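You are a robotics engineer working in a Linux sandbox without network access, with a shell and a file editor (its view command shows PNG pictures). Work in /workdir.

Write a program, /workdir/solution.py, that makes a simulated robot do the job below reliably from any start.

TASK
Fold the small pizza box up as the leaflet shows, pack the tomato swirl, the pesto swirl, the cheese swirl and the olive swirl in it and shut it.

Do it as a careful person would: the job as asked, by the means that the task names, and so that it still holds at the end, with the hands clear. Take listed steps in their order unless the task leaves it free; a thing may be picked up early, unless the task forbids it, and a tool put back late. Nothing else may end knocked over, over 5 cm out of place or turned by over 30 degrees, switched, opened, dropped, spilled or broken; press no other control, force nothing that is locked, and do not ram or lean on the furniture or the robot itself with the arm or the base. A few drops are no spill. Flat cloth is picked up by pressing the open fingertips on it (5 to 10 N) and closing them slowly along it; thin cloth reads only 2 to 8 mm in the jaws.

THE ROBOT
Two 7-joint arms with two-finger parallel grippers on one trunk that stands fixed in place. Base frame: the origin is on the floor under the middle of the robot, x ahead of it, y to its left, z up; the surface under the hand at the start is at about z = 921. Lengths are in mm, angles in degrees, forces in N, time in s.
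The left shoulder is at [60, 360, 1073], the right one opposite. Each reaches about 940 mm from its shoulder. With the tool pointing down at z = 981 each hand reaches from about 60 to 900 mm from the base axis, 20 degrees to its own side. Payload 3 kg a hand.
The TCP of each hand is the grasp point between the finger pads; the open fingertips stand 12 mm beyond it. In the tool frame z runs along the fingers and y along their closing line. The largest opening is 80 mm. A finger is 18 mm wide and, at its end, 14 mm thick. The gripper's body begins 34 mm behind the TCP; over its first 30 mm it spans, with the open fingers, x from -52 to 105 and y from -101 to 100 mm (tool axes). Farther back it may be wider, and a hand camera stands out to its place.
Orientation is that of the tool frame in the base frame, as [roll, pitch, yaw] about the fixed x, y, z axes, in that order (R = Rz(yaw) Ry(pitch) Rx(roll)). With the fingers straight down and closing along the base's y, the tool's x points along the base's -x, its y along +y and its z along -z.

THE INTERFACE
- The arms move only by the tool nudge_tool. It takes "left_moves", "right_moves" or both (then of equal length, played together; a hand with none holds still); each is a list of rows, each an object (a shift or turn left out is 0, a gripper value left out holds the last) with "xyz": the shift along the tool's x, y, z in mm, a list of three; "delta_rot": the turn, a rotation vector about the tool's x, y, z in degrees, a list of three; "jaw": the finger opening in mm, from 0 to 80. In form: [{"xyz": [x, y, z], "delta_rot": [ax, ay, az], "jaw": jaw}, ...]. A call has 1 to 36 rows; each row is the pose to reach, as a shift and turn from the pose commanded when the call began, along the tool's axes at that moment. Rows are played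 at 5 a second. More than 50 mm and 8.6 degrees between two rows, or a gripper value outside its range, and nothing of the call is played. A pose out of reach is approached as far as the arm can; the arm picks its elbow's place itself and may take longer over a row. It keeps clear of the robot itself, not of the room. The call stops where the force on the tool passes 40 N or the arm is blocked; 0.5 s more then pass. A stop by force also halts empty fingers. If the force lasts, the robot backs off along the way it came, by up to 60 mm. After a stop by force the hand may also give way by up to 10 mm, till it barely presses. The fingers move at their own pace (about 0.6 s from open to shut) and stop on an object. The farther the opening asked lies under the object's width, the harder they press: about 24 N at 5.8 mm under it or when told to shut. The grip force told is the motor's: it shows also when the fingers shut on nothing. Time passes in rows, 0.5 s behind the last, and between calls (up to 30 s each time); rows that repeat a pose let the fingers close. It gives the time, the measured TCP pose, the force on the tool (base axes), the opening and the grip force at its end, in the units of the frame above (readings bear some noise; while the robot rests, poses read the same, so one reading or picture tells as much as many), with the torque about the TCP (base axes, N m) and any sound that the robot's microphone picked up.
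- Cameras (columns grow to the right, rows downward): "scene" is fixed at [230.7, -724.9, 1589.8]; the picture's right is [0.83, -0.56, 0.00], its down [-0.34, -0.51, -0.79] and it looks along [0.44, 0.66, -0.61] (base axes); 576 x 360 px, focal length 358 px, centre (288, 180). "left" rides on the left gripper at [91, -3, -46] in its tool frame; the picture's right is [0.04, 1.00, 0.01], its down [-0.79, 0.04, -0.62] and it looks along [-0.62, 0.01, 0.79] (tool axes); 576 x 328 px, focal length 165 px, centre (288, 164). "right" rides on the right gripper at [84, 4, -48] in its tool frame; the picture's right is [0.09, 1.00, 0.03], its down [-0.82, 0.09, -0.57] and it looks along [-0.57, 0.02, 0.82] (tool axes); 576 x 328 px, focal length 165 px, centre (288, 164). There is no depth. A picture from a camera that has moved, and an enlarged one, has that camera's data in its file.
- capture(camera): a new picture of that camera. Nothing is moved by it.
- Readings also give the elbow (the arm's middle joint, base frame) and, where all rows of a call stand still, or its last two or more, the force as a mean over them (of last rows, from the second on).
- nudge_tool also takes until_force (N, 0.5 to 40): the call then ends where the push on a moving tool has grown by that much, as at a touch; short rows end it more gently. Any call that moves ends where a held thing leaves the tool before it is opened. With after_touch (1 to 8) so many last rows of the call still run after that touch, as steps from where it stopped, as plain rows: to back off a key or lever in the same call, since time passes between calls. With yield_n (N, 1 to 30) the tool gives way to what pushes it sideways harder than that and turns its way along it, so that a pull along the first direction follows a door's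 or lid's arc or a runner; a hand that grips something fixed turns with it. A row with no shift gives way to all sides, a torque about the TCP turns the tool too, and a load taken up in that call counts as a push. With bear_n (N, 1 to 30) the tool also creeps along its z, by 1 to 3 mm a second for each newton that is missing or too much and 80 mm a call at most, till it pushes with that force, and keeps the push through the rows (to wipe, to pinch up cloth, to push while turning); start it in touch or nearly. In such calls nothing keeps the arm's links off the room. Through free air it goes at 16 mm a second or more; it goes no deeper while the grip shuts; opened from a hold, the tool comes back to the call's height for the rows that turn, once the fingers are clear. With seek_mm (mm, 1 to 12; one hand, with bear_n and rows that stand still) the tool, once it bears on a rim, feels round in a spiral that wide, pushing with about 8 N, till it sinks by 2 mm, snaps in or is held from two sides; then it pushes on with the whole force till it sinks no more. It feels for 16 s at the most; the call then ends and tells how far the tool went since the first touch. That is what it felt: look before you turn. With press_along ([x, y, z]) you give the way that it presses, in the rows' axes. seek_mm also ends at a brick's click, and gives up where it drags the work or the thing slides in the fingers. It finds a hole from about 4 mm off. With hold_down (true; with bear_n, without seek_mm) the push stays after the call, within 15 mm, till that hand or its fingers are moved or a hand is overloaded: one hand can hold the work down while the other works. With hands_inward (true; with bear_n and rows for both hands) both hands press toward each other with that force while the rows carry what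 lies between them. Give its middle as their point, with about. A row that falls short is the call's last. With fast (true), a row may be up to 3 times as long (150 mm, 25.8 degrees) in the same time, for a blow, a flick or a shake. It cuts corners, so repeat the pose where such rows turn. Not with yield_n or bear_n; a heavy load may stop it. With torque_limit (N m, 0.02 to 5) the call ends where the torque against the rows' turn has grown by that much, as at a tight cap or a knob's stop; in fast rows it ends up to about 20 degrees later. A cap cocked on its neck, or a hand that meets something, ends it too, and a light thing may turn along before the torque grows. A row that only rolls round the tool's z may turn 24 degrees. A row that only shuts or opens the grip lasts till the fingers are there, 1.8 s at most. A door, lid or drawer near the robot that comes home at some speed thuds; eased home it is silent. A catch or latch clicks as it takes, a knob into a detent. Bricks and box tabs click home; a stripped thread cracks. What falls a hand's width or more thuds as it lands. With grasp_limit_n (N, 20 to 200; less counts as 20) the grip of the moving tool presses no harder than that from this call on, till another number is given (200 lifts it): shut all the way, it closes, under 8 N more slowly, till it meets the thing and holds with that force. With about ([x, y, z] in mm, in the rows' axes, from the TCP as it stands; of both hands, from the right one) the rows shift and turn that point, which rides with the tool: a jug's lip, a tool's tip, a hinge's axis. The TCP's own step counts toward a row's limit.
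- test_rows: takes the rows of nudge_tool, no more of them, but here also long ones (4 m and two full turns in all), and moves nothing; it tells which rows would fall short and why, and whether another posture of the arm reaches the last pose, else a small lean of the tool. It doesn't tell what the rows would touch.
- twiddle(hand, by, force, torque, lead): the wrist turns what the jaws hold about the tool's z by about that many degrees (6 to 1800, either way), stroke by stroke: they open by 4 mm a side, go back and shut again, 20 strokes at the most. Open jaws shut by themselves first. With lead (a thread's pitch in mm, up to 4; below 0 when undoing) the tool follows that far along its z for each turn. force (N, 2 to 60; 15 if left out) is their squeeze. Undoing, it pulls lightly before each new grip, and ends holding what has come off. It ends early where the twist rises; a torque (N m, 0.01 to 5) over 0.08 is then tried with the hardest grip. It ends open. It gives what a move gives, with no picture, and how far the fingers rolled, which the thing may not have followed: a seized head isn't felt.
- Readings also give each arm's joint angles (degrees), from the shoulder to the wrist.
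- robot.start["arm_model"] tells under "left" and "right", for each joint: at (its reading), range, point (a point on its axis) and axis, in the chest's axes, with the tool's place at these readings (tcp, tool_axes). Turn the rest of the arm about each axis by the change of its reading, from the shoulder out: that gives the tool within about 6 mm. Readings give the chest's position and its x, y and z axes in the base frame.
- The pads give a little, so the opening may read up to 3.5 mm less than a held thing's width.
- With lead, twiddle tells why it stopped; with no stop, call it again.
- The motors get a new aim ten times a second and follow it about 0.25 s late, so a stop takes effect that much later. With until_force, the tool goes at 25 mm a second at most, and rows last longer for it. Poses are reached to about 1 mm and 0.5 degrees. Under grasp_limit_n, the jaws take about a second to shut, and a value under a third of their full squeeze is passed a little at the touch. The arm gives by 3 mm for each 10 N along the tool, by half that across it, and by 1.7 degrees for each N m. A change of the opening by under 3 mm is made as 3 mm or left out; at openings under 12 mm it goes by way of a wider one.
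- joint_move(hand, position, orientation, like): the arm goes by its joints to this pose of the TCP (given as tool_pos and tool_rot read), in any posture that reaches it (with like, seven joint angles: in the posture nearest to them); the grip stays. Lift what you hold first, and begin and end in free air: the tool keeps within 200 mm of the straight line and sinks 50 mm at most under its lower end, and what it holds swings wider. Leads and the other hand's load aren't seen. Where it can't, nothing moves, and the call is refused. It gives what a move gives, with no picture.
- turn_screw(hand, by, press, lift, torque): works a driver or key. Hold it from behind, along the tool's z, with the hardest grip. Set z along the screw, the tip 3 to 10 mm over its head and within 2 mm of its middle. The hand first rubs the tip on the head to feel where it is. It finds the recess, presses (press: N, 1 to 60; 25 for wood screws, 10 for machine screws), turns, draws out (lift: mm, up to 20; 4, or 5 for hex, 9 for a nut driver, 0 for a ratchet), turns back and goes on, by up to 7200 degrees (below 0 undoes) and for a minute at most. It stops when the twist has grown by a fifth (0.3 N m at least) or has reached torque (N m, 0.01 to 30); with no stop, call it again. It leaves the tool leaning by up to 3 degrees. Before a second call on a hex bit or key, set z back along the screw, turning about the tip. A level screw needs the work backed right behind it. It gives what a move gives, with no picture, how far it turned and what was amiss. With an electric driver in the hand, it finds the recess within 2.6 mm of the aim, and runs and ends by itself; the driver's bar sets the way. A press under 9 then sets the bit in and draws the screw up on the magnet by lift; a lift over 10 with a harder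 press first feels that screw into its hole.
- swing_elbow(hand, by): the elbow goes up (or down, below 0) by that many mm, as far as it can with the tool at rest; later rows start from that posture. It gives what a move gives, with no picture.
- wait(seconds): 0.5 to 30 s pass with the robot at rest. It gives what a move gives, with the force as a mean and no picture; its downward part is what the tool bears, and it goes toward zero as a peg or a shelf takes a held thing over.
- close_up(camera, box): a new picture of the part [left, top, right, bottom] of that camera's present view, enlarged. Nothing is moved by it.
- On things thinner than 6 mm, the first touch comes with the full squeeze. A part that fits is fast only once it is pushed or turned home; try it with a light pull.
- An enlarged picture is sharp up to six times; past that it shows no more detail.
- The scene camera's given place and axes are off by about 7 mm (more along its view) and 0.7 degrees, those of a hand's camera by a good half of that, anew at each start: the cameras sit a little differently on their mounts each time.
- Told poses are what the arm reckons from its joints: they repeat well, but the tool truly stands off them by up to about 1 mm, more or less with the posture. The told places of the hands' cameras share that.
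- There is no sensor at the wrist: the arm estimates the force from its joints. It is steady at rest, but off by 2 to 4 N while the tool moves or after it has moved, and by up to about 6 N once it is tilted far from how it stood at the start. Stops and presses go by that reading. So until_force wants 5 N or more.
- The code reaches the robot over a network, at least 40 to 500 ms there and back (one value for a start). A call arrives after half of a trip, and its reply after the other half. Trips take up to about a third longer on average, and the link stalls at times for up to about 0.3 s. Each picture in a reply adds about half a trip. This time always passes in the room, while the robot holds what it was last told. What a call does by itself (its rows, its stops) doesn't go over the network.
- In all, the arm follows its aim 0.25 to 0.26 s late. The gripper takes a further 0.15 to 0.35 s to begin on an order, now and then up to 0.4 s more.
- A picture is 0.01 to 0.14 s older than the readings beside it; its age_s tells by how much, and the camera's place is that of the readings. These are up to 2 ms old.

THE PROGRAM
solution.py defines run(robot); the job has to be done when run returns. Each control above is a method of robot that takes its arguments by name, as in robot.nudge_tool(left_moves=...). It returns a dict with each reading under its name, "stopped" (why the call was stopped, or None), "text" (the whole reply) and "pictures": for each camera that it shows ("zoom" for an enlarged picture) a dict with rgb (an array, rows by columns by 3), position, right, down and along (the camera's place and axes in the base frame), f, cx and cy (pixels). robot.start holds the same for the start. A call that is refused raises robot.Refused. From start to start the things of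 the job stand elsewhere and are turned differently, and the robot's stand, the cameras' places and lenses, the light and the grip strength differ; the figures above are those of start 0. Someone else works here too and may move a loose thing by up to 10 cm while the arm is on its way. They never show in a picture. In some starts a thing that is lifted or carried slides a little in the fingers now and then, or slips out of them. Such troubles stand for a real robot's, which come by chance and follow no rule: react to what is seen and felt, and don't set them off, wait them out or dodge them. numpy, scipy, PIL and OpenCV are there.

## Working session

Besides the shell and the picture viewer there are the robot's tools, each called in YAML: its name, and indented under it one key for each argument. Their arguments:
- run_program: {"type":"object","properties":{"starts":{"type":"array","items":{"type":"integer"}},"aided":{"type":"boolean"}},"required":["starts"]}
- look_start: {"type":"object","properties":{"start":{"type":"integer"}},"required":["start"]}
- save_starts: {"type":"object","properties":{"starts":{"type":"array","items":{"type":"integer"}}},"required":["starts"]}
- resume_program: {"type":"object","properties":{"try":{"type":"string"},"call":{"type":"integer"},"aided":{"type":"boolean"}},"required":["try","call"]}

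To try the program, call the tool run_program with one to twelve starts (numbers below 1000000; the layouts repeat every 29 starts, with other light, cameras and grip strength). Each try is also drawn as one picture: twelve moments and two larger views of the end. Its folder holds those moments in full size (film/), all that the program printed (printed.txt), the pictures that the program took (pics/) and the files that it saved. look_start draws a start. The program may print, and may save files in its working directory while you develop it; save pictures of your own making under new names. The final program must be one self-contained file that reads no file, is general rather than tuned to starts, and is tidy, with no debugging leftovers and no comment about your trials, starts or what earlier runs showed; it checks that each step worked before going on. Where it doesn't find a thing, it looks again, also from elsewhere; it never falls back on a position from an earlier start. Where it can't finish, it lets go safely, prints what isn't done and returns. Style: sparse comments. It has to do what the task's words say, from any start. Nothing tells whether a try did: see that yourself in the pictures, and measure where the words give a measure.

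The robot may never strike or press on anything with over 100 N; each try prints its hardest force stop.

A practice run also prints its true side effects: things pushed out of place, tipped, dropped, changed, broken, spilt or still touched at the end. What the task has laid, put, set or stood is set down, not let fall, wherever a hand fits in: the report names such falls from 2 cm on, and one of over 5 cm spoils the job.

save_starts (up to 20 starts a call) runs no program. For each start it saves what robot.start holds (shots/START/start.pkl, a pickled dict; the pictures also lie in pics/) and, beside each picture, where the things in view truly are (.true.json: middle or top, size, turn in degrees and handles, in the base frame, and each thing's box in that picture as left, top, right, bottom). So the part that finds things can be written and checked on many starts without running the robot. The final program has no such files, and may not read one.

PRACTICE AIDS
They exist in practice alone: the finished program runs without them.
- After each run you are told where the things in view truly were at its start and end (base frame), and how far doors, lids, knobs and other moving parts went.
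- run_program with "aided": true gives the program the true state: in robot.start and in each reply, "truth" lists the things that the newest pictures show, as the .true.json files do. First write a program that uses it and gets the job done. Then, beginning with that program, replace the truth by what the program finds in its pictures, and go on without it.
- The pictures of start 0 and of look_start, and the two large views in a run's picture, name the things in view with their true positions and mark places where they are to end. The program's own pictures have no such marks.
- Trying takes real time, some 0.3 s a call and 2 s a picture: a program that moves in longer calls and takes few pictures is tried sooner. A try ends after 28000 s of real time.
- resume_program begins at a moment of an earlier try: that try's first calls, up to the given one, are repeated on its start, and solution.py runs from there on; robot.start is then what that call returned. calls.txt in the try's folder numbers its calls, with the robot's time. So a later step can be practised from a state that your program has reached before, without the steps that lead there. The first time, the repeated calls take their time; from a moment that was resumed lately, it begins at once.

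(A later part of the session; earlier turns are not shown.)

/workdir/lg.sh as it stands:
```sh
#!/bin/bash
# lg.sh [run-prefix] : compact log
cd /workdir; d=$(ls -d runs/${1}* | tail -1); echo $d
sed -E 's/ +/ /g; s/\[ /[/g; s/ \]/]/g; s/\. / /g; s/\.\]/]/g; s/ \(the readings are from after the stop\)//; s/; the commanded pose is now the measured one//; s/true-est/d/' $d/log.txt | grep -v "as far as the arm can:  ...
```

```bash
cd /workdir && cat src/vision.py src/room.py
```

```text
# The blank, flat, in the box's frame: parent panel, a point of the crease, the way out from it, corners.
def strip(u0, v0, u1, v1=None):
    return [(u0, v0), (u0, -v0), (u1, -(v1 or v0)), (u1, v1 or v0)]


CARD = 3.2
PANELS = {
    'base': (None, (0, 0), X, strip(-91.5, 86.5, 91.5)),
    'front': ('base', (91.5, 0), X, strip(91.5, 87.5, 142.5)),
    'top': ('front', (142.5, 0), X, strip(142.5, 87.5, 149.6, 83.5)),
    'inner': ('top', (149.6, 0), X, strip(149.6, 83.5, 199.5, 81)),
    'back': ('base', (-91.5, 0), -X, strip(-91.5, 87, -142.7)),
    'lid': ('back', (-142.7, 0), -X, strip(-142.7, 82.2, -315.8)),
    'flap': ('lid', (-315.8, 0), -X, strip(-315.8, 77, -357.5, 66))}
for _s, _k in SIGN.items():
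    for _name, _parent, _at, _out, _corners in (
            ('side', 'base', (0, 86.5), Y * _k, [(88.3, 86.5), (88.3, 137.5), (-88.3, 137.5), (-88.3, 86.5)]),
            ('front ear', _s + ' side', (88.3, 0), X,
             [(88.3, 89.5), (148, 89.5), (148, 126), (128, 135.5), (88.3, 135.5)]),
            ('back ear', _s + ' side', (-88.3, 0), -X,
             [(-88.3, 89.5), (-146.3, 89.5), (-146.3, 126), (-126, 135.5), (-88.3, 135.5)]),
            ('wing', 'lid', (0, 82.2), Y * _k,
             [(-149, 82.2), (-151, 93), (-172, 113), (-196, 124.5), (-291.5, 124.5), (-308.5, 82.2)])):
        PANELS[_s + ' ' + _name] = (_parent, vec(*_at) * (1, _k), _out, np.array(_corners) * (1, _k))
CREASES = list(PANELS)[1:]
SLABS = {name: np.array([(u, v, z) for z in (0, CARD) for u, v in p[3]]) for name, p in PANELS.items()}


def folded(angles):
    """The corners of each panel with the creases at these angles."""
    place = {'base': (np.eye(3), np.zeros(3))}
    for name, a in zip(CREASES, angles):
        parent, at, out, _ = PANELS[name]
        (R, t), Q, p = place[parent], turn((out[1], -out[0], 0), a), vec(*at, CARD / 2)
        place[name] = (R @ Q, t + R @ (p - Q @ p))
    return [SLABS[name] @ R.T + t for name, (R, t) in place.items()]


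def bun(x, y, foot, width, height):
    round_ = np.arange(0, 360, 20)
    return np.vstack([np.c_[x + r * width * cos(round_), y + r * width * sin(round_), 0 * round_ + foot + z * height]
                      for z, r in ((0, .43), (.2, .485), (.45, .5), (.75, .475), (1, .39))])


def lookup(image, px, outside=0):
    flat = np.clip(px.reshape(-1, 2), -9, 9999).astype(np.float32) - .5
    n = len(flat)
    flat = np.pad(flat, ((0, 2048 - n % 2048), (0, 0))).reshape(-1, 2048, 2)
    return cv2.remap(image, flat, None, cv2.INTER_LINEAR, borderValue=outside).ravel()[:n].reshape(px.shape[:-1])


def grid(*axes):
    return np.stack(np.meshgrid(*axes, indexing='ij'), -1).reshape(-1, len(axes)).astype(float)


class View:
    """A picture, with maps of what the fingers leave open and of what is yellower than the table."""

    def __init__(self, picture, table_z, side=None, hand=None, mount=np.zeros(6)):
        self.side, self.mount = side, mount
        self.eye = vec(*picture['position'])
        self.axes = np.array([picture[k] for k in ('right', 'down', 'along')], float)
        self.f, self.centre = picture['f'], vec(picture['cx'], picture['cy'])
        self.rgb = cv2.GaussianBlur(np.asarray(picture['rgb'], np.float32), (0, 0), .8)
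        warm, blue = self.rgb[..., :2].mean(2), self.rgb[..., 2]
        self.open = np.ones(blue.shape, np.float32)
        if hand:
            p, R, jaw = hand
            for k in (1, -1):
                finger = np.vstack([grid((-13, 13), (-4, 19), (-6, 16)), grid((-18, 18), (-4, 32), (-36,))])
                self.hide(p + (finger + Y * jaw / 2) * (1, k, 1) @ R.T)
            self.open[-30:] = 0
        px = self.project(grid(np.arange(360, 900, 12), np.arange(-550, 450, 12), (table_z,)))
        px = px[lookup(self.open, px) > .99]
        tint = np.log((warm + 10) / (blue + 10))
        tints, greys = (lookup(tint, px), lookup(warm, px)) if len(px) > 50 else (tint.ravel(), warm.ravel())
        table = tints < np.percentile(tints, 25) + .15
        self.tint = tint - np.float32(np.median(tints[table]))
        self.light = warm / np.float32(np.median(greys[table]))
        self.yellow = np.clip((self.tint - .09) / .12, 0, 1)
        sure = (self.tint > .2) & (self.open > 0)
        self.blue = blue - warm * np.float32(np.median(blue[sure] / warm[sure]) if sure.any() else .6)

    @property
    def vote(self):
        return (2 * self.yellow - 1) * self.open

    def hide(self, body):
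        cv2.fillConvexPoly(self.open, cv2.convexHull(self.project(body).astype(np.int32)), 0)

    def project(self, P, mount=None):
        m = self.mount if mount is None else mount
        q = (P - self.eye) @ (Rot.from_rotvec(m[3:], degrees=True).as_matrix() @ self.axes).T + m[:3]
        return np.where(q[..., 2:] > 8, self.centre + self.f * q[..., :2] / np.maximum(q[..., 2:], 8), -1e5)

    def outline(self, bodies):
        """Points (two corner numbers and a share) and normals on the joint outline of convex bodies."""
        found, hulls, first = [np.zeros((0, 7))], [], 0
        for px in bodies:
            if px.min() > -1e4:
                a = cv2.convexHull(px.astype(np.float32), returnPoints=False)[:, 0]
                b = np.roll(a, -1)
                d = px[b] - px[a]
                length = np.linalg.norm(d, axis=1) + 1e-9
                normal = np.c_[d[:, 1], -d[:, 0]] / length[:, None]
                hulls.append((normal, (normal * px[a]).sum(1)))
                for i, j, n, count in zip(a, b, normal, np.minimum(np.round(length / 3), 60).astype(int)):
                    t = (np.arange(count)[:, None] + .5) / max(count, 1)
                    found.append(np.c_[np.tile((first + i, first + j, *n), (count, 1)), t, px[i] + t * (px[j] - px[i])])
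            first += len(px)
        found = np.vstack(found)
        normal, px = found[:, 2:4], found[:, 5:]

        def covered(by):
            return sum((((px + by * normal) @ n.T < c).all(1) for n, c in hulls), np.zeros(len(px))) > 0

        keep = ~covered(.5) & ~covered(2) & ~covered(4) & covered(-2.5)
        keep &= (lookup(self.open, px + 4 * normal) > .99) & (lookup(self.open, px - 4 * normal) > .99)
        return found[keep, 0].astype(int), found[keep, 1].astype(int), found[keep, 4:5], normal[keep]

    def edges(self, px, normal, reach):
        """How far along each normal the yellow ends; nan where it doesn't."""
        t = np.arange(-reach - 2.5, reach + 2.6, .25)
        line = px[:, None] + t[:, None] * normal[:, None]
        across = normal[:, None, ::-1] * (1, -1)
        blue = sum(lookup(self.blue, line + k * across) for k in (-1, 0, 1))
        tint = sum(lookup(self.tint, line + k * across) for k in (-1, 0, 1)) / 3
        inside, outside = tint[:, :-20], tint[:, 20:]
        step = (blue[:, 14:-6] - blue[:, 6:-14]) * (inside > .13) * (outside < np.minimum(.2, inside - .08))
        return peaks(t[10:-10], step)

    def agreement(self, bodies):
        mask = np.zeros(self.vote.shape, np.uint8)
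        for px in map(self.project, bodies):
            if px.min() > -1e4:
                cv2.fillConvexPoly(mask, cv2.convexHull((px * 8 - 4).astype(np.int32)), 1, shift=3)
        return float((self.vote * mask).sum())


class PastryView(View):
    """Pastry is told from card, too, by the strength of its orange."""

    def __init__(self, *args):
        super().__init__(*args)
        table = np.median(self.rgb[(np.abs(self.tint) < .05) & (np.abs(self.light - 1) < .3)], axis=0)
        orange = np.maximum((self.rgb / table) @ np.float32((1, -.5, -.5)), -.03)
        self.orange = cv2.morphologyEx(orange, cv2.MORPH_CLOSE, np.ones((5, 5))) + np.float32(.1)

    def edges(self, px, normal, reach):
        t = np.arange(-reach - 2.5, reach + 2.6, .25)
        orange = lookup(self.orange, px[:, None] + t[:, None] * normal[:, None])
        inside, outside = orange[:, :-20], orange[:, 20:]
        return peaks(t[10:-10], (orange[:, 6:-14] - orange[:, 14:-6]) * (inside > 1.1 * outside + .04))


def peaks(t, steps):
    best = steps.argmax(1)
    return np.where((steps.max(1) > 0) & (best > 0) & (best < len(t) - 1), t[best], np.nan)


def fit_outline(views, shape, guess, spread, reaches=(9, 6, 4, 2.5, 2.5), mounts=lambda q, view: None):
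    """Fits shape(q) to the yellow outline. Gives q, its errors and, per view, the share of outline that matches."""
    guess, spread = vec(*guess, 0), vec(*spread, .4)
    q, free = guess.copy(), np.flatnonzero(spread)
    for reach in reaches:
        bodies = shape(q[:-1])
        cuts = np.cumsum([len(b) for b in bodies])[:-1]
        nudged = [q] + [q + .01 * spread * (np.arange(len(q)) == i) for i in free[:-1]]
        corners = [np.vstack(shape(p[:-1])) for p in nudged]
        rows, gaps, match = [], [], []
        for view in views:
            px = np.array([view.project(c, mounts(p, view)) for c, p in zip(corners, nudged)])
            i, j, t, normal = view.outline(np.split(px[0], cuts))
            px = px[:, i] + t * (px[:, j] - px[:, i])
            gap = view.edges(px[0], normal, reach) - q[-1]
            ok = np.isfinite(gap)
            rows.append(np.c_[((px[1:] - px[0]) * normal).sum(2).T * 100, np.full(len(i), spread[-1])][ok])
            gaps.append(gap[ok])
            match.append((np.abs(gap[ok]) < 1.5).sum() / max(len(gap), 20))
        J, gap, prior = np.vstack(rows), np.concatenate(gaps), (guess - q)[free] / spread[free]
        step = np.zeros(len(free))
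        for width in np.geomspace(reach, max(.6, reach / 6), 6):
            W = J.T / (1 + ((gap - J @ step) / width) ** 2)
            H = W @ J + np.eye(len(free))
            step = np.linalg.solve(H, W @ gap + prior)
        q[free] += step * spread[free]
    error = np.zeros(len(q))
    error[free] = np.sqrt(np.diag(np.linalg.inv(H))) * spread[free]
    return q[:-1], error[:-1], np.array(match)


def best_place(views, bodies, z, xs, ys, yaws):
    """The place at which most of the box falls on yellow."""
    spots = np.vstack([(b[:len(b) // 2] - b.mean(0)) * k + b.mean(0) for b in bodies for k in (.8, .4)])
    shifts = grid(xs, ys, (z,))
    score = np.array([sum(lookup(v.vote, v.project(shifts[:, None] + spots @ turn(Z, yaw).T)).mean(1) for v in views)
                      for yaw in yaws])
    i, j = np.unravel_index(score.argmax(), score.shape)
    return Frame(shifts[j], yaws[i])


def mean_seen(views, image, P, least=1):
    """The mean of a map over the views that show each point; 0 where too few do."""
    seen = [(lookup(v.open, v.project(P)) > .99, lookup(image(v).astype(np.float32), v.project(P))) for v in views]
    count = sum(ok for ok, _ in seen)
    return sum(ok * value for ok, value in seen) / np.maximum(count, 1) * (count >= least)


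def find_table_edge(views, z):
    """The near edge, as a frame whose x points onto the table."""
    lines, ys = grid(np.arange(120, 440, 4), np.arange(-12, 12.1, .75)), np.arange(-600, 500, 12)
    P = np.stack(np.broadcast_arrays(lines[:, :1] - ys * np.tan(np.radians(lines[:, 1:])), ys, z), -1)
    score = 0
    for v in views:
        on, off = v.project(P + 7 * X), v.project(P - 7 * X)
        inside = lookup(v.light, on)
        plain = (lookup(v.vote, on) < -.5) & (lookup(v.vote, off) < 0) & (inside > .65)
        score += (np.clip(inside - lookup(v.light, off), 0, .25) * plain).sum(1)
    x, yaw = lines[score.argmax()]
    return Frame((x, 0, z), yaw)


def find_posts(views, edge):
    """Spots where something dark stands on the table."""
    P = edge.world(grid(np.arange(60, 620, 10), np.arange(-760, 100, 10), (0,)))
    dark = [mean_seen(views, lambda v: v.light < .68, P + Z * h, 2) for h in (25, 45, 65)]
    return P[np.mean(dark, axis=0) > .7, :2]


def over_table(edge, z):
    xs, ys = np.arange(0, 580, 3), np.arange(-500, 660, 3)
    return edge.world(grid(xs, ys, (z,))).reshape(len(xs), len(ys), 3)


def summits(P, score, least):
    found = []
    while len(found) < 4 and score.max() > least:
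        found.append(P[np.unravel_index(score.argmax(), score.shape)])
        score[np.linalg.norm(P - found[-1], axis=2) < 42] = 0
    return np.reshape(found, (-1, 3))


def spot_swirls(views, edge):
    """From afar: orange blobs with no orange about them."""
    P = over_table(edge, 25)
    orange = mean_seen(views, lambda v: np.clip((v.tint - .39) / .12, 0, 1), P).astype(np.float32)
    r = np.hypot(*np.mgrid[-16:17, -16:17]) * 3
    disc, ring = r < 21, (r > 35) & (r < 48)
    return summits(P, cv2.filter2D(orange, -1, disc / disc.sum() - ring / ring.sum()), .45)


def find_swirls(views, edge):
    """From close by: round things whose orange fades on all sides."""
    P, score, seen = over_table(edge, 21), 0, 0
    for view in views:
        px = view.project(P)
        shown = lookup(view.open, px) > .99
        orange = np.log(lookup(view.orange, px, 1))
        for a in range(0, 360, 20):
            ring = [np.roll(orange, (-round(r * cos(a)), -round(r * sin(a))), (0, 1)) for r in (6, 7.5, 9.5, 11.5)]
            score += np.clip(np.maximum(ring[0] - ring[2], ring[1] - ring[3]) / .3, -1, 1) * shown / 18
        seen += shown
    return summits(P, cv2.blur(score / np.maximum(seen, 2), (3, 3)), .72)


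def mirrored(*points):
    return np.array([(u, v * k) for u, v in points for k in (1, -1)], float)


RIM = mirrored((201, 0), (199, 81), (148, 130), (75, 137), (0, 137), (-75, 137), (-146, 130),
               (-200, 124), (-250, 124), (-292, 124), (-357, 66), (-357, 0))
LID_RIM = mirrored((93, 0), *[(u, 88) for u in range(-320, 100, 59)])
WING_RIM = np.vstack([LID_RIM, mirrored((-196, 124), (-252, 130), (-292, 124), (-357, 66), (-365, 0))])
PRESS_SPOTS = mirrored((174, 50), (116, 112), (60, 112), (0, 112), (-60, 112), (-116, 112),
                       (-215, 103), (-272, 103), (-336, 40))

# For each stage: the box's turn, its rim, what must lie on the table, and where each wrist has to go.
STAGES = {
    'tray': (-36, RIM, mirrored((0, 160), (-92, 87)),
             [(135, 125), (110, 80), (0, 60)], [(255, -14), (0, -160), (-135, -125), (135, -125)]),
    'wings': (-45, WING_RIM, [(-378, -19), (-252, -145)], [(-390, 0), (-252, 150), (-50, 88)],
              [(-252, -150), (115, -87)]),
    'pack': (-45, LID_RIM, mirrored((-140, 87)), mirrored((33, 33), (-33, 33)), [(0, -100)]),
    'lid': (-45, LID_RIM, [(-232, -87)], [(-470, 12), (-390, 0), (-5, 30)], [(237, 0), (110, -87), (0, -87), (-115, -87)])}


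def placed(places, points):
    """Points of the box's frame for each of many places (x, y, yaw)."""
    (u, v), (x, y, yaw) = np.transpose(points), places.T[:, :, None]
    return np.stack([x + u * cos(yaw) - v * sin(yaw), y + u * sin(yaw) + v * cos(yaw)], -1)


def distance(P, p):
    return np.linalg.norm(P[..., :2] - p[:2], axis=-1)


def short(of, values):
    return np.maximum(0, of - values).max(-1)


class Room:
    """Where on the table the box and the hands can go."""

    def __init__(self, edge, posts, board):
        self.edge, self.posts, self.board = edge, cKDTree(np.vstack([posts, (0, -2000)])), board

    def depth(self, P):
        return (P[..., :2] - self.edge.o[:2]) @ self.edge.R[:2, 0]

    def clearance(self, P):
        return np.min([distance(P, self.board) - 145, self.posts.query(P)[0] - 20, (580 - self.depth(P)) / 2,
                       P[..., 0] - 20, *[distance(P, SHOULDER[s]) - 95 for s in SIDES]], axis=0)

    def ease(self, s, P):
        """By how much a hand there is within its reach and clear of what stands about."""
        d = distance(P, SHOULDER[s])
        return np.min([760 - d, d - 255, self.posts.query(P)[0] - 135, 520 - self.depth(P)], axis=0)

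    def stage(self, name, near=None):
        yaw, rim, borne, *wrists = STAGES[name]
        places = grid(np.arange(340, 720, 10), np.arange(-380, 80, 10), np.arange(-9, 10, 3) + yaw)
        gaps = self.clearance(placed(places, rim))
        cost = short(30, gaps) + 6 * short(0, gaps) + 3 * short(20, self.depth(placed(places, borne)))
        for s, points in zip(SIDES, wrists):
            ease = self.ease(s, placed(places, points))
            cost += 3 * short(10, ease) + .1 * short(50, ease)
        cost += np.abs(places[:, 2] - yaw) + .03 * distance(places, vec(520, -90))
        if near:
            cost += .3 * distance(places, near.o) + 1.1 * np.abs(places[:, 2] - near.yaw)
        x, y, yaw = places[cost.argmin()]
        return Frame((x, y, 0), yaw)

    def route(self, start, goal):
        """Places (x, y, yaw) through which the flat blank can slide."""
        shape = (31, 37, 36)
        places = grid(260 + 20 * np.arange(31), 20 * np.arange(37) - 520, goal.yaw + 10 * np.arange(36))
        middles = places[:, :2].copy()
        places[:, :2] = placed(places, [(78, 0)])[:, 0]
        rim = placed(places, RIM)
        cost = (1 + short(35, self.clearance(rim)) ** 1.5 / 20 + short(0, self.depth(rim)) / 150
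                + short(90, self.depth(middles)[:, None]) / 3
                + sum(short(60, self.ease(s, rim).max(1, keepdims=True) - 60) for s in SIDES) / 30)
        cells = np.indices(shape).reshape(3, -1)
        a, b, weights = [], [], []
        for step in grid(*[(-1, 0, 1)] * 3).astype(int)[14:]:
            to = cells + step[:, None]
            ok = ((to[:2] >= 0) & (to[:2] < np.array(shape)[:2, None])).all(0)
            a.append(np.flatnonzero(ok))
            b.append(np.ravel_multi_index(to[:, ok], shape, mode='wrap'))
            weights.append((cost[a[-1]] + cost[b[-1]]) * norm(step * (1, 1, 1.7)))
        graph = coo_matrix((np.concatenate(weights), (np.concatenate(a), np.concatenate(b))), (len(cost),) * 2)
        first, last = ((distance(middles, f.world((-78, 0, 0))) + 9 * np.abs(wrap(places[:, 2] - f.yaw))).argmin()
                       for f in (start, goal))
        onward = dijkstra(graph, directed=False, indices=last, return_predecessors=True)[1]
        nodes = [first]
        while nodes[-1] != last:
            nodes.append(onward[nodes[-1]])
        way = np.vstack([(*start.o[:2], start.yaw), places[nodes[1:-1]], (*goal.o[:2], goal.yaw)])
        way[:, 2] = np.unwrap(way[:, 2], period=360)
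        way[1:-1] = gaussian_filter1d(way, .8, axis=0, mode='nearest')[1:-1]
        return way

    def stroke(self, way):
        """The two spots to press on that carry the blank farthest along a route, and how far."""
        P = placed(way[:9], PRESS_SPOTS)
        left, right = ((self.ease(s, P) > 0) & (self.depth(P) > 25) for s in SIDES)
        apart = P[:, :, None] - P[:, None]
        span = np.linalg.norm(apart[0], axis=-1)
        good = left[:, :, None] & right[:, None] & (apart[..., 1] > 170) & (span > 200)
        count = np.cumprod(good, axis=0).sum(0)
        pair = np.unravel_index((count + np.minimum(span, 340) / 130 * (count > 1)).argmax(), span.shape)
        return PRESS_SPOTS[list(pair)], count[pair]
```

```bash
cd /workdir && for r in 2926 2912 2920; do ./lg.sh 079_start$r 230 | sed -n '/==== fold_ears/,/==== fold_lid/p' | head -48; echo; done
```

```text
122 252 ==== fold_ears
122 252 >> push_ear left 1 0 150 left front ear
124 elbow right [-16 -35 63 150 17 44 68] [24 -18 22 150 -19 45 94] [23.9, -343.0, 1396.9]
128 275 over 150.3 18.2 | l [67.6 77.6 31.1] F [2 1 -0] j18.2 | r [-55.5 -87.1 33.1] F [-2 1 0] j3.0
134 292 SEEN 0.78 [484.7 -48.9 917.4] -35.4 d [-0.4 1.1 -0.4] 0.1 *lfe 87/86
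134 292 >> push_ear right 1 0 148 right front ear
136 elbow right [76 -19 -60 140 -22 53 -114] [70 -17 -55 140 -18 52 -116] [108.0, -425.0, 1389.0]
139 ! stopped in row 23 (right hand): the force on the tool passed its limit at 44 N
 PRINT A move failed: a hand was stopped
140 307 failed | l [-62.9 95.2 33.6] F [-0 2 -0] j3.0 | r [105.7 -85.2 35.6] F [0 1 0] j53.6 | d [-7 8.6 -0.4] 0.1 tilt 2 front -3 back 2 ls 90 lfe 86 rs 94 rfe 61
144 315 SEEN 0.78 [478.5 -13.5 917.4] -30.3 d [0.1 0.7 -0.4] -0.0 ls 75/80 *rfe 30/28
144 315 >> push_ear right 1 30 148 right front ear
149 335 over 148.2 22.4 | l [-55.3 87.1 33.5] F [1 1 0] j3.0 | r [68.1 -77.4 31.6] F [-0 0 -0] j22.4
155 347 SEEN 0.78 [479 -14.3 917.4] -30.3 d [-0.9 1 -0.4] 0.1 *rfe 87/85
155 347 >> push_ear left -1 0 170 left back ear
160 368 over 170.0 7.6 | l [-62.1 84 30.8] F [-2 -1 0] j7.6 | r [56 -87.1 33.3] F [2 -1 1] j2.7
166 381 SEEN 0.77 [479.2 -15.3 917.4] -30.4 d [-0.7 0.8 -0.4] 0.0 *lbe 104/101
166 381 >> push_ear right -1 0 167 right back ear
171 403 over 167.4 8.7 | l [55.1 86.3 33.7] F [1 -0 0] j3.0 | r [-63 -83.3 31] F [-2 1 -1] j8.7
177 414 SEEN 0.75 [479.1 -16.9 917.4] -30.6 d [-0.7 1 -0.4] 0.1 *rbe 96/98
177 414 ==== fold_front
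177 414 >> lift_front right front
183 428 bite | l [-59.9 86.9 32.8] F [-4 2 2] j3.0 | r [170.1 -14.9 10.5] F [5 -0 -1] j50.9
186 436 lifted | l [-57.8 86.6 32.9] F [-0 1 0] j3.0 | r [69.1 -13.8 102.5] F [1 1 -0] j50.2 | d [-1 -0.5 -0.4] -0.1 front 84 top 7 inner 6 ls 88 lfe 89 lbe 101 rs 79 rfe 88 rbe 98
192 446 SEEN 0.77 [477.5 -16.7 917.4] -30.5 d [0.9 0.9 -0.4] 0.1 *front 46/45
192 446 >> roll_front right front
198 469 down | l [-83.6 0.2 45.8] F [1 1 10] j59.3 | r [77.1 -12.9 15.6] F [-2 1 2] j31.9 | d [-1 0.3 -0.4] 0.3 front 90 top 71 inner 80 ls 92 lfe 90 lbe 104 rs 92 rfe 90 rbe 102
200 471 shut | l [-83.4 -0 45.5] F [1 1 9] j59.3 | r [87.1 -13.7 15.8] F [-2 1 0] j9.1 | d [-1.4 -0.7 -0.4] -0.1 front 90 top 69 inner 111 ls 92 lfe 90 lbe 106 rs 92 rfe 90 rbe 104
203 479 seat 0.0 | r [87.7 -12.3 10.2] F [-1 -0 12] j15.6 | d [1.8 0.3 -0.4] 0.1 front 89 top 68 inner 104 ls 88 lfe 90 lbe 101 rs 88 rfe 90 rbe 98
205 485 seat 0.0 | r [87.6 -12.5 10.2] F [-1 -1 12] j14.8 | d [1.2 0.9 -0.4] -0.1 front 90 top 68 inner 105 ls 88 lfe 90 lbe 101 rs 88 rfe 90 rbe 97
207 491 seat 0.0 | r [88 -12.8 10.3] F [-2 -3 12] j14.8 | d [1.7 0.4 -0.4] -0.3 front 90 top 67 inner 106 ls 88 lfe 90 lbe 101 rs 88 rfe 90 rbe 97
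209 497 seat 0.0 | r [87.6 -12.5 10.3] F [-2 1 12] j14.4 | d [1.3 0.7 -0.4] -0.2 front 90 top 67 inner 106 ls 88 lfe 90 lbe 100 rs 88 rfe 90 rbe 97
215 513 SEEN 0.82 [484.5 -20.6 917.4] -30.6 d [0.5 0.5 -0.4] 0.2 *front 52/52 *top 30/39 *inner 74/65 *ls 77/80 *lfe 88/85 *rs 78/80 *rfe 88/84
215 513 >> roll_front right front
219 ! stopped in row 30 (right hand): the force on the tool passed its limit at 43 N
220 ! stopped in row 6 (right hand): the force on the tool passed its limit at 48 N
 PRINT A move failed: a hand was stopped
221 532 failed | l [-83.7 0.4 46.9] F [2 -0 4] j58.1 | r [87.8 -12.4 49.2] F [-1 -1 4] j31.9 | d [-1.9 0.7 -0.4] 0.5 front 76 top 44 inner 79 ls 90 lfe 89 lbe 104 rs 91 rfe 89 rbe 101
225 540 SEEN 0.80 [482.4 -19.5 917.4] -30.2 d [-0.2 0.8 -0.4] 0.1 *front 53/52 *top 34/39 *inner 69/66 *ls 78/80 *lfe 88/86 *rs 78/80 *rfe 88/85
225 540 >> roll_front right front
229 ! stopped in row 30 (right hand): the force on the tool passed its limit at 43 N
230 ! stopped in row 6 (right hand): the force on the tool passed its limit at 43 N
 PRINT A move failed: a hand was stopped
231 559 failed | l [-81.2 -0.9 47.2] F [0 0 4] j58.9 | r [86.9 -10.7 54.4] F [2 4 4] j32.7 | d [-0.9 0.1 -0.4] 0.1 front 64 top 54 inner 64 ls 89 lfe 88 lbe 105 rs 92 rfe 89 rbe 104
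235 568 SEEN 0.77 [481.4 -19.7 917.4] -30.2 d [-0.6 0.7 -0.4] -0.0 *front 53/52 *top 39/41 *inner 66/65 *ls 77/80 *lfe 88/86 *rs 79/80 *rfe 88/85
235 568 >> roll_front right front
239 ! stopped in row 29 (right hand): the force on the tool passed its limit at 45 N
240 ! stopped in row 5 (right hand): the force on the tool passed its limit at 46 N

206 474 ==== fold_ears
206 474 >> push_ear left 1 0 144 left front ear
208 elbow right [-10 -35 62 148 15 48 72] [35 -18 17 147 -20 48 98] [30.0, -352.1, 1398.0]
212 498 over 144.4 24.1 | l [70.4 76.7 31.3] F [6 2 -0] j24.1 | r [-56 -87.5 33.7] F [-5 -5 1] j2.9
218 511 SEEN 0.90 [455.2 -12.7 926.4] -34.2 d [2.2 0.6 -0.4] -0.0 *lfe 84/84
218 511 >> push_ear right 1 0 143 right front ear
220 elbow right [86 -29 -63 140 -31 57 -102] [63 -17 -42 142 -15 52 -114] [93.0, -416.0, 1393.1]
223 ! stopped in row 22 (right hand): the force on the tool passed its limit at 48 N
 PRINT A move failed: a hand was stopped
224 528 failed | l [-61.9 94.4 34.6] F [-5 -1 -0] j2.9 | r [108.7 -88.1 35.5] F [2 -2 1] j54.3 | d [-4.3 6.3 -0.4] 0.3 tilt 2 front -3 back 2 ls 90 lfe 84 rs 94 rfe 59
228 537 SEEN 0.76 [449.5 19.4 926.4] -28.3 d [0.5 0.1 -0.4] -0.0 *rfe 23/28
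228 537 >> push_ear right 1 23 143 right front ear
233 558 over 143.0 24.7 | l [-55 87.5 33] F [-5 -0 -0] j2.9 | r [68.6 -76.8 30.8] F [1 -1 1] j24.7
237 elbow left [-2 -32 34 150 28 40 -16] [26 -27 6 151 4 36 1] [-6.9, 383.9, 1392.1]
240 572 SEEN 0.80 [447.1 18.6 926.4] -28.1 d [2.1 0.9 -0.4] -0.1 rs 83/78 *rfe 80/84
240 572 >> push_ear left -1 0 169 left back ear
245 595 over 168.7 10.4 | l [-62.3 83 30.9] F [-3 -2 -1] j10.4 | r [55.8 -87.4 34.1] F [2 -3 1] j2.9
251 612 SEEN 0.90 [448.8 17.6 926.4] -28.3 d [1.6 0.5 -0.4] -0.2 *lbe 100/98
251 612 >> push_ear right -1 0 167 right back ear
256 635 over 167.1 11.2 | l [55.4 87.8 33] F [1 2 -1] j2.9 | r [-62.5 -82.7 31.2] F [-2 -2 -1] j11.2
262 647 SEEN 0.88 [449.3 16.1 926.4] -28.1 d [1.5 0.4 -0.4] -0.2 *rbe 104/96
262 647 ==== fold_front
262 647 >> lift_front right front
268 662 bite | l [-59.6 87.4 33.9] F [-11 2 1] j2.9 | r [171.7 -16.4 9.9] F [6 -3 -1] j50.7
271 671 lifted | l [-57.8 86.8 33.8] F [-4 1 -1] j2.9 | r [70.2 -14.2 102] F [2 -1 -0] j50.0 | d [1.1 -1.8 -0.4] -0.5 front 84 top 7 inner 6 back 3 ls 89 lfe 89 lbe 98 rs 79 rfe 88 rbe 96
277 682 SEEN 0.71 [448.5 14.3 926.4] -28.0 d [1.4 0.6 -0.4] -0.3 *front 45/45 rbe 104/96
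277 682 >> roll_front right front
283 706 down | l [-83.2 -0.7 46.6] F [-2 -2 9] j58.7 | r [78.5 -13.9 16.1] F [-2 -1 4] j31.9 | d [-0.3 -1.7 -0.4] -0.6 front 90 top 98 inner 52 back 4 ls 90 lfe 90 lbe 101 rs 92 rfe 90 rbe 100
285 709 shut | l [-83 -0.9 47.1] F [-2 -2 9] j58.7 | r [89 -14.3 16.3] F [-1 -0 -0] j9.1 | d [0.6 -2.1 -0.4] -0.3 front 90 top 71 inner 109 back 3 ls 90 lfe 90 lbe 99 rs 92 rfe 90 rbe 97
287 ! None heard: click, click
288 717 seat 2.0 | r [89.2 -13.6 8.4] F [-0 -3 7] j15.6 | d [-1.4 -2.7 -0.4] 0.4 front 90 top 79 inner 100 back 3 ls 90 lfe 90 lbe 98 rs 92 rfe 90 rbe 96
290 720 home 2.0 | r [88.9 -13.6 7.2] F [-2 -8 22] j15.6 | d [-1 -2.5 -0.4] 0.3 front 90 top 90 inner 89 back 3 ls 90 lfe 90 lbe 98 rs 91 rfe 90 rbe 96
296 730 SEEN 0.75 [439.5 15.9 926.4] -27.4 d [7.2 0.2 -0.4] -0.2 *front 81/89 *top 90/90 *inner 96/89 *ls 93/90 *lfe 92/90 *rs 94/91 *rfe 88/90 rbe 106/96
296 730 ==== fold_lid

118 254 ==== fold_ears
118 254 >> push_ear left 1 0 147 left front ear
120 elbow right [2 -56 43 167 19 54 62] [30 -45 12 168 -14 53 88] [-93.2, -429.3, 1353.1]
124 278 over 147.3 21.9 | l [68.6 76.5 31.6] F [0 1 0] j21.9 | r [-54.9 -87.8 33.2] F [-2 -1 1] j3.0
129 elbow right [57 -55 -27 154 -22 71 -4] [36 -50 -10 154 -6 67 -19] [-82.1, -483.1, 1340.0]
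131 292 SEEN 0.84 [422.8 -169.1 933.9] -40.8 d [0.1 0.8 0.1] 0.1 *lfe 88/86
131 292 >> push_ear right 1 0 142 right front ear
133 elbow right [53 -45 -52 153 -38 65 -109] [20 -31 -21 155 -13 55 -130] [-19.2, -419.9, 1383.9]
137 315 over 141.8 25.1 | l [-55.1 87 33.6] F [-5 2 -1] j3.0 | r [70.4 -75.1 31.2] F [1 -1 0] j25.1
143 327 SEEN 0.84 [422.7 -170.6 933.9] -40.7 d [-0.8 0.6 0.1] 0.0 *rfe 83/82
143 327 >> push_ear left -1 0 166 left back ear
148 348 over 166.2 11.9 | l [-63.2 81.9 30.2] F [-1 1 -1] j11.9 | r [55.5 -87.2 33.4] F [4 -2 2] j3.0
154 364 SEEN 0.86 [422.2 -171.2 933.9] -40.6 d [-0.6 0.5 0.1] 0.1 *lbe 97/97
154 364 >> push_ear right -1 0 166 right back ear
156 elbow right [1 -78 41 171 41 85 48] [31 -63 13 174 13 69 74] [-159.0, -472.2, 1286.9]
160 388 over 165.9 12.2 | l [55.6 88.2 33.1] F [2 1 -2] j3.0 | r [-63.7 -82 30.7] F [-2 -2 1] j12.2
164 elbow right [-22 -77 46 155 44 95 37] [31 -51 9 159 7 72 75] [-112.2, -449.1, 1336.0]
166 elbow right [49 -53 -20 154 -16 70 -10] [32 -50 -6 155 -2 67 -22] [-95.3, -466.0, 1341.1]
168 408 SEEN 0.82 [421.9 -171.7 933.9] -40.6 d [-0.2 0.4 0.1] 0.2 *rbe 98/98
168 408 ==== fold_front
168 408 >> lift_front right front
174 422 bite | l [-59.8 87.1 32.8] F [-6 0 2] j3.0 | r [169.6 -14.6 9.1] F [5 -2 1] j50.8
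177 431 lifted | l [-58.2 86.8 32.5] F [-2 0 1] j3.0 | r [70.2 -14.1 101.8] F [0 -0 1] j50.0 | d [-0.9 -1.2 0.1] -0.3 front 83 top 7 inner 6 ls 89 lfe 89 lbe 97 rs 79 rfe 88 rbe 97
183 441 SEEN 0.82 [419.7 -171.6 933.9] -40.9 d [0.7 0.3 0.1] 0.1 *front 46/44
183 441 >> roll_front right front
189 464 down | l [-83.2 -0.9 46.6] F [-1 1 11] j58.3 | r [79.2 -14 16.1] F [-2 -2 4] j32.4 | d [-0.8 -0.1 0.1] 0.1 front 90 top 98 inner 54 ls 92 lfe 90 lbe 100 rs 92 rfe 90 rbe 100
191 466 shut | l [-83.2 -1.1 46.6] F [-1 1 10] j58.1 | r [87.1 -14.5 17.3] F [-4 0 2] j19.4 | d [4 -0.5 0.1] 0.2 tilt 1 front 89 top 85 inner 80 ls 92 lfe 90 lbe 94 rs 92 rfe 90 rbe 95
193 ! stopped in row 11 (right hand): the held thing left the tool
195 475 seat 0.0 | r [89.1 -13.3 10.3] F [-2 -4 12] j14.9 | d [0.3 0.2 0.1] -0.2 front 90 top 70 inner 108 ls 88 lfe 90 lbe 93 rs 88 rfe 90 rbe 94
196 ! None heard: click, click
197 481 seat 2.0 | r [88.9 -13.2 9] F [-2 0 10] j15.4 | d [-0.7 0.2 0.1] -0.1 front 90 top 81 inner 98 ls 89 lfe 90 lbe 93 rs 89 rfe 90 rbe 94
199 484 home 2.0 | r [89.4 -12.9 7.9] F [-5 -5 28] j15.4 | d [-0.4 0.4 0.1] 0.0 tilt 1 front 90 top 91 inner 89 ls 89 lfe 90 lbe 93 rs 89 rfe 90 rbe 94
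205 494 SEEN 0.85 [418.7 -171 933.9] -41.2 d [0.7 0.6 0.1] 0.3 *front 88/89 *top 79/91 *inner 96/88 *ls 89/89 *lfe 88/90 *rs 91/89 *rfe 88/90
205 494 ==== fold_lid
```

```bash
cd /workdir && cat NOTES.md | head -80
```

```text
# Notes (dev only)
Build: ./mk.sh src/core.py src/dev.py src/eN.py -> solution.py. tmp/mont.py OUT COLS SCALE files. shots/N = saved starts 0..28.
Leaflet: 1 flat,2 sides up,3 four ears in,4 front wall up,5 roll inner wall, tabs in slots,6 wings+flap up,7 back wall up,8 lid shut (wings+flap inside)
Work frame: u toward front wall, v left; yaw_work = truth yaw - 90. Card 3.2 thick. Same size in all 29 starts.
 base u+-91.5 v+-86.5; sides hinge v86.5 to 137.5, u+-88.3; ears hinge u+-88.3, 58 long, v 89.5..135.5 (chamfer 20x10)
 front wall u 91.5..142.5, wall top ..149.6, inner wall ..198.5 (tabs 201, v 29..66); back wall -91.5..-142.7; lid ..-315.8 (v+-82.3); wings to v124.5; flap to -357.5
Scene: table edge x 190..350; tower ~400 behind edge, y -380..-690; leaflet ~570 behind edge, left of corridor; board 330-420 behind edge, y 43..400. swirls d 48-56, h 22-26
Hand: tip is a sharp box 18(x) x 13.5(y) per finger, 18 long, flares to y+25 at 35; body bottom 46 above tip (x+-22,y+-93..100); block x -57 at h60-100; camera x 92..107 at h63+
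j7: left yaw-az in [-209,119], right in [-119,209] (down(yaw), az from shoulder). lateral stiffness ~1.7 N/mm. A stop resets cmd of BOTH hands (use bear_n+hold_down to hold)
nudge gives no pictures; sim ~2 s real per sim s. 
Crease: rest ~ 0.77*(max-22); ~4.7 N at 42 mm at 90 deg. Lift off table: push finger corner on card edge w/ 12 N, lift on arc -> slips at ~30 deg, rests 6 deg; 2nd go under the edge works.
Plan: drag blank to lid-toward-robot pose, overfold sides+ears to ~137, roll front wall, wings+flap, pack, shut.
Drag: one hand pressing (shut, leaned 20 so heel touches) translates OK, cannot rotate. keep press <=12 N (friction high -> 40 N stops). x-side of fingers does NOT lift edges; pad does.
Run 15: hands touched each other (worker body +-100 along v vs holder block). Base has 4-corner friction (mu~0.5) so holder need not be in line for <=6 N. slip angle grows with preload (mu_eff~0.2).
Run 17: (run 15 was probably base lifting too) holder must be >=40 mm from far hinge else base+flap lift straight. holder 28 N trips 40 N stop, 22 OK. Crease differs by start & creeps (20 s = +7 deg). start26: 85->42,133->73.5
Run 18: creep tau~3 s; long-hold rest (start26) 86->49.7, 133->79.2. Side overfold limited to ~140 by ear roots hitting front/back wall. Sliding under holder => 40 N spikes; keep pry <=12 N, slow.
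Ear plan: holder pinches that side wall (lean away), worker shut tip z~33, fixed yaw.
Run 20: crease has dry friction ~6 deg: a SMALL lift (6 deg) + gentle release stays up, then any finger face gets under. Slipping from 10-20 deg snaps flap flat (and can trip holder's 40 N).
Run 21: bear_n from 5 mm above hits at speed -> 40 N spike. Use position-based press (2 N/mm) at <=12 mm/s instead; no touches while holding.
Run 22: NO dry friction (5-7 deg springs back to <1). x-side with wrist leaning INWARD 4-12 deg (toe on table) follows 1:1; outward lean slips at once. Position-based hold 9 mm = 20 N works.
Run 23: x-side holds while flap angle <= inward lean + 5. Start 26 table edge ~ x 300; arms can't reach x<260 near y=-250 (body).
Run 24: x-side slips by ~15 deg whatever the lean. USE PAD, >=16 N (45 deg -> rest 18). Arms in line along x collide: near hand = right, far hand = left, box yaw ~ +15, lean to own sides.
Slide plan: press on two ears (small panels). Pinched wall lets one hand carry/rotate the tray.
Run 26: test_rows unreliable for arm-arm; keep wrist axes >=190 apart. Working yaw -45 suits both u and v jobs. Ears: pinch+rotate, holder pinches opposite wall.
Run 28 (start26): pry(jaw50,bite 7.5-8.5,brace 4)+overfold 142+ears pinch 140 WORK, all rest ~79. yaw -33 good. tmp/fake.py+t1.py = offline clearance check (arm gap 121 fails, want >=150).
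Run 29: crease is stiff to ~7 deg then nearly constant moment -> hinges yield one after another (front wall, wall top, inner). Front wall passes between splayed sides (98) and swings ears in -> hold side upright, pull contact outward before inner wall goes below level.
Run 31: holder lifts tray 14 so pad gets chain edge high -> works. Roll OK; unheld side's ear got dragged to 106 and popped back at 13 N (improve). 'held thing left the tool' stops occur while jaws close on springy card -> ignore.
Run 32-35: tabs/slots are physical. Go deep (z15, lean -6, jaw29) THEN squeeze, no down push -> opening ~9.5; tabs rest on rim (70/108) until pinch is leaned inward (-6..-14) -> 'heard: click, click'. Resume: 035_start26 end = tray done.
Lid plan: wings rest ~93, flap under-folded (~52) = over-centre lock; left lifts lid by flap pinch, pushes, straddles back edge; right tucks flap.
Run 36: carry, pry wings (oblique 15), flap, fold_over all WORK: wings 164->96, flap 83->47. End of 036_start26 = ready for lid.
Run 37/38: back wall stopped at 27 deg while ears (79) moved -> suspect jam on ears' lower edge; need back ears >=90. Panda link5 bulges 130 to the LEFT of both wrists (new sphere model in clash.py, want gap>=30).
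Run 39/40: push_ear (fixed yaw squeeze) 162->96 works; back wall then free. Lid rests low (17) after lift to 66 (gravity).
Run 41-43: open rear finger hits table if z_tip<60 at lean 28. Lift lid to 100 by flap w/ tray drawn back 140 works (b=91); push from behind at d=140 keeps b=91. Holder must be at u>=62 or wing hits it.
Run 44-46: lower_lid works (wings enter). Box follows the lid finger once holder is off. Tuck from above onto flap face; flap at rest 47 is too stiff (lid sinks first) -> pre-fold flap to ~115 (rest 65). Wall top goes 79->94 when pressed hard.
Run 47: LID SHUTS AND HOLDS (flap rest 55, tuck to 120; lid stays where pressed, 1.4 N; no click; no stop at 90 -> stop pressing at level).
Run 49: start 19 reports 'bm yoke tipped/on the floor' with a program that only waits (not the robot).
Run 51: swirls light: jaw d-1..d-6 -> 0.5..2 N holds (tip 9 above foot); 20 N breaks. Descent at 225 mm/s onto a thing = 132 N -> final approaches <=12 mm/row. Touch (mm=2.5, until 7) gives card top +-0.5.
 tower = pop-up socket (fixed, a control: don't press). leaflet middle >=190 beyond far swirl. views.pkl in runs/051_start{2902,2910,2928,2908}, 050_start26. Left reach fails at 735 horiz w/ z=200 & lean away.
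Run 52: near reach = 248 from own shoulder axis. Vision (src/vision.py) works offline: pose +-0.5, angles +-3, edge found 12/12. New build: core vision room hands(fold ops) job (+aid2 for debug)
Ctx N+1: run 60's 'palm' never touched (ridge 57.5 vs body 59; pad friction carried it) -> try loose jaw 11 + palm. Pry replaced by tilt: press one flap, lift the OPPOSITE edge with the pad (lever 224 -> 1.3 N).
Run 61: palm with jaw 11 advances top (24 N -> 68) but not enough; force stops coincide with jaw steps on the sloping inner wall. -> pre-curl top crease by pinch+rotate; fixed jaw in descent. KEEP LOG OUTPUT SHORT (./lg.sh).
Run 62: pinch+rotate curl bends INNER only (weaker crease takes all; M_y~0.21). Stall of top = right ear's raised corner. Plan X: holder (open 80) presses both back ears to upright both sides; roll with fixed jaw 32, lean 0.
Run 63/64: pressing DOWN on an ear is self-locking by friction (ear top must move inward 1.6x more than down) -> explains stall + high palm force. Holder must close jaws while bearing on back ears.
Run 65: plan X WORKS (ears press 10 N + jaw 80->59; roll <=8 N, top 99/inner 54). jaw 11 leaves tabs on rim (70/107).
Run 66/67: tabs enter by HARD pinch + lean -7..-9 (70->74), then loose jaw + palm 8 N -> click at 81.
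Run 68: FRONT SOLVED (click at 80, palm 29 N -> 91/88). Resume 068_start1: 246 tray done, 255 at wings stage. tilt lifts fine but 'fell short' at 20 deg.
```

```bash
cd /workdir && ./lg.sh 079_start2912 200 | sed -n '1,/==== fold_ears/p' | grep -v elbow | head -90
```

```text
runs/079_start2912
0 0 ==== lay_out
7 6 survey 0.7 [204 0 921] [569.2 340.4 946] 169.0 [823.2 -353.5]
10 ! stopped in row 19 (right hand): the force on the tool changed by as much as was asked; the commanded pose now lies on the row's line, as far along as the tool got
11 20 height [925.7]
14 26 SEEN 0.61 [531.4 -41 925.7] 136.7 d [1.8 0.6 0.3] -0.3
14 26 stroke [490 -10 0] -36.0 [174 -50 -116 112] [441.3 -25 104] 23.0
14 26 >> slide
18 ! stopped in row 13 (left hand): the force on the tool passed its limit at 40 N
 PRINT A move failed: a hand was stopped
19 40 failed | l [257.2 -35.2 5.6] F [2 2 -0] j0.0 | r [-6.7 168.5 4.9] F [0 2 0] j0.0 | d [85.8 39.5 0.3] -9.8
23 47 SEEN 0.64 [443.2 -12.5 925.7] 127.3 d [1.9 0 0.3] -0.3
26 50 SEEN 0.61 [443.6 -11.9 925.7] 127.2 d [1.7 0.8 0.3] -0.2
26 50 stroke [490 -10 0] -36.0 [174 50 -215 103] [504.9 -52 54] 18.0
26 50 >> slide
30 ! stopped in row 9 (left hand): the force on the tool passed its limit at 40 N
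 PRINT A move failed: a hand was stopped
31 64 failed | l [159.8 -26.6 5.5] F [2 1 2] j0.0 | r [-170.4 181.5 4.8] F [1 -0 -0] j0.0 | d [-14.5 0.9 0.3] -23.2
35 71 SEEN 0.63 [453.5 -25.2 925.7] 104.5 d [1.5 1.2 0.3] -0.5
35 71 stroke [490 -10 0] -36.0 [174 50 -215 103] [504 -36.8 34] 16.0
35 71 >> slide
39 ! stopped in row 12 (left hand): the force on the tool passed its limit at 40 N
 PRINT A move failed: a hand was stopped
40 84 failed | l [141.3 -81.9 5] F [3 3 4] j9.9 | r [-140.4 182.4 4.2] F [0 5 5] j0.0 | d [-21.6 -25.9 0.3] -33.5
45 93 SEEN 0.55 [485.7 -41 925.7] 71.1 d [0.1 1.6 0.3] -0.3
45 93 stroke [490 -10 0] -36.0 [116 112 -215 -103] [496.8 -8.5 -6] 12.0
45 93 >> slide
49 ! stopped in row 26 (right hand): the force on the tool passed its limit at 40 N
 PRINT A move failed: a hand was stopped
50 109 failed | l [172.8 -90.8 5] F [1 3 2] j0.0 | r [-138 165.6 4.3] F [-5 2 10] j10.1 | d [32.4 -4.9 0.3] -63.5
54 118 SEEN 0.78 [498.4 -12.2 925.7] 7.7 d [2.5 -0.5 0.3] 0.3
54 118 stroke [490 -10 0] -36.0 [-215 103 60 -112] [490 -10 -36] 5.0
54 118 >> slide
59 133 slid | l [-93.6 224.4 2.4] F [-6 -5 7] j0.0 | r [-41.8 -118 3.9] F [-1 5 9] j0.0
63 138 SEEN 0.58 [493.9 -15.6 925.7] -26.7 d [-0.9 -0.2 0.3] -0.1
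63 138 stroke [490 -10 0] -36.0 [-215 103 174 50] [490 -10 -36] 2.0
63 138 >> slide
67 151 slid | l [-201.8 140.5 4.7] F [-5 -5 11] j0.0 | r [174.1 25.7 4.3] F [0 0 8] j0.0
71 158 SEEN 0.59 [490.5 -13.3 925.7] -34.3 d [-0.8 -0.3 0.3] -0.0
74 ! stopped in row 5 (left hand): the force on the tool changed by as much as was asked; the commanded pose now lies on the row's line, as far along as the tool got
79 ! stopped in row 5 (right hand): the force on the tool changed by as much as was asked; the commanded pose now lies on the row's line, as far along as the tool got
80 183 height [926.9 925.9]
80 183 >> calibrate
97 220 calibrated [489.6 -13.5 -34.3 2.2 0.8 1.7 0.3 -0.2 -0.2 -0.2 -0.9 -11.7 -0.3 -0.2 -0] [93.2 96.5 89.1 91.9 92.9 89.8 97.6 93.7]
102 231 SEEN 0.91 [489.6 -13.3 926.4] -34.4 d [0.3 0.1 -0.4] 0.0
102 231 ==== fold_sides
102 231 >> tilt left 0 86 51 0 left side
107 247 bite | l [-14.1 99.7 5.6] F [-4 1 16] j0.0 | r [1.2 -109.1 18.4] F [-0 -7 -1] j50.9
110 255 top | l [-14 99.8 5.6] F [-4 1 16] j0.0 | d [1.1 2.3 -0.4] -0.2
117 267 SEEN 0.95 [489.4 -13.4 926.4] -34.6 d [-0.4 0.2 -0.4] 0.0 *ls -3/-0 *rs -1/0
117 267 >> tilt left 0 86 51 -1 left side
122 283 bite | l [-14.9 99.3 5.4] F [-5 1 16] j0.0 | r [0.1 -109.2 18.6] F [-0 -8 -2] j50.9
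125 291 top | l [-14.7 99.3 5.5] F [-4 1 15] j0.0 | d [0.9 2.3 -0.4] -0.1
132 304 SEEN 0.93 [489.4 -12.8 926.4] -34.6 d [0.1 -0.2 -0.4] -0.1 *ls -3/-0 *rs -1/0
132 304 >> tilt left 0 86 51 -1 left side
137 320 bite | l [-13.6 99.8 5.7] F [-3 2 14] j0.0 | r [0.3 -109 18.9] F [-1 -8 -2] j50.9
138 ! stopped in row 7 (left hand): the force on the tool passed its limit at 40 N
 PRINT A move failed: a hand was stopped
139 322 failed | l [-12.7 100.8 8.4] F [0 -2 3] j9.7 | r [1.6 -96.5 82.8] F [-1 -2 -0] j50.0 | d [-0.1 3.3 -0.4] 0.0
143 331 SEEN 0.90 [470.7 5.7 926.4] -32.8 d [0.3 0.1 -0.4] -0.1 *ls -4/0 *rs -1/0
143 331 >> tilt left 0 86 51 -1 left side
148 347 bite | l [-14.4 99.3 5.5] F [-4 1 17] j0.0 | r [0.4 -109.3 18] F [-1 -7 -2] j50.9
151 354 top | l [-14.2 100.3 5.5] F [-3 2 17] j0.0 | d [1.6 27.6 -0.4] 0.2 tilt 44 front 2 back 15 ls 44 lw 5 rs 30
158 367 SEEN 0.89 [470.5 6.2 926.4] -33.5 d [-0.1 -0 -0.4] 0.1 *ls 10/13 *rs 11/12
158 367 >> tilt left 0 86 51 11 left side
164 385 bite | l [-14.9 98.6 5.4] F [-7 2 18] j0.0 | r [-0.2 -106.2 22.9] F [0 -3 -2] j50.4
167 393 top | l [-14.7 98.4 5.9] F [-6 1 19] j0.0 | d [1.2 29.9 0.6] 0.8 tilt 48 back 18 ls 48 lw 5 rs 21
174 405 SEEN 0.73 [471.1 5.5 926.4] -32.9 d [-0.4 0.3 -0.4] -0.1 *ls 16/19 *rs 13/14
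174 405 >> fold_over left 42 16 142 left side
179 ! stopped in row 14 (right hand): the force on the tool passed its limit at 40 N
 PRINT A move failed: a hand was stopped
180 417 failed | l [-14.8 108.4 39.7] F [-2 -1 -3] j0.0 | r [15.1 -40.5 5.3] F [-1 -2 2] j0.2 | d [-1 -11.5 -0.4] -0.2 tilt 1 back 3 ls 59 rs 14
184 422 SEEN 0.77 [455.3 -14.2 926.4] -34.4 d [0.6 0.6 -0.4] -0.2 *ls 34/37
184 422 >> fold_over left 42 34 142 left side
190 443 over 142.0 | l [-15.2 66.1 28.5] F [-4 8 3] j0.0 | r [15.4 -39.5 3.3] F [-2 -6 18] j0.0
195 449 SEEN 0.91 [455.3 -13.4 926.4] -34.5 d [1.1 -0 -0.4] -0.1 *ls 82/81
195 449 >> fold_over right 42 12 142 right side
201 468 over 142.0 | l [-12.9 41.1 4.2] F [-5 -0 18] j0.0 | r [15 -64.2 28.1] F [-1 -7 6] j0.0
206 474 SEEN 0.89 [457 -13.6 926.4] -34.4 d [0.5 0.3 -0.4] 0.2 *rs 81/80
206 474 ==== fold_ears
```

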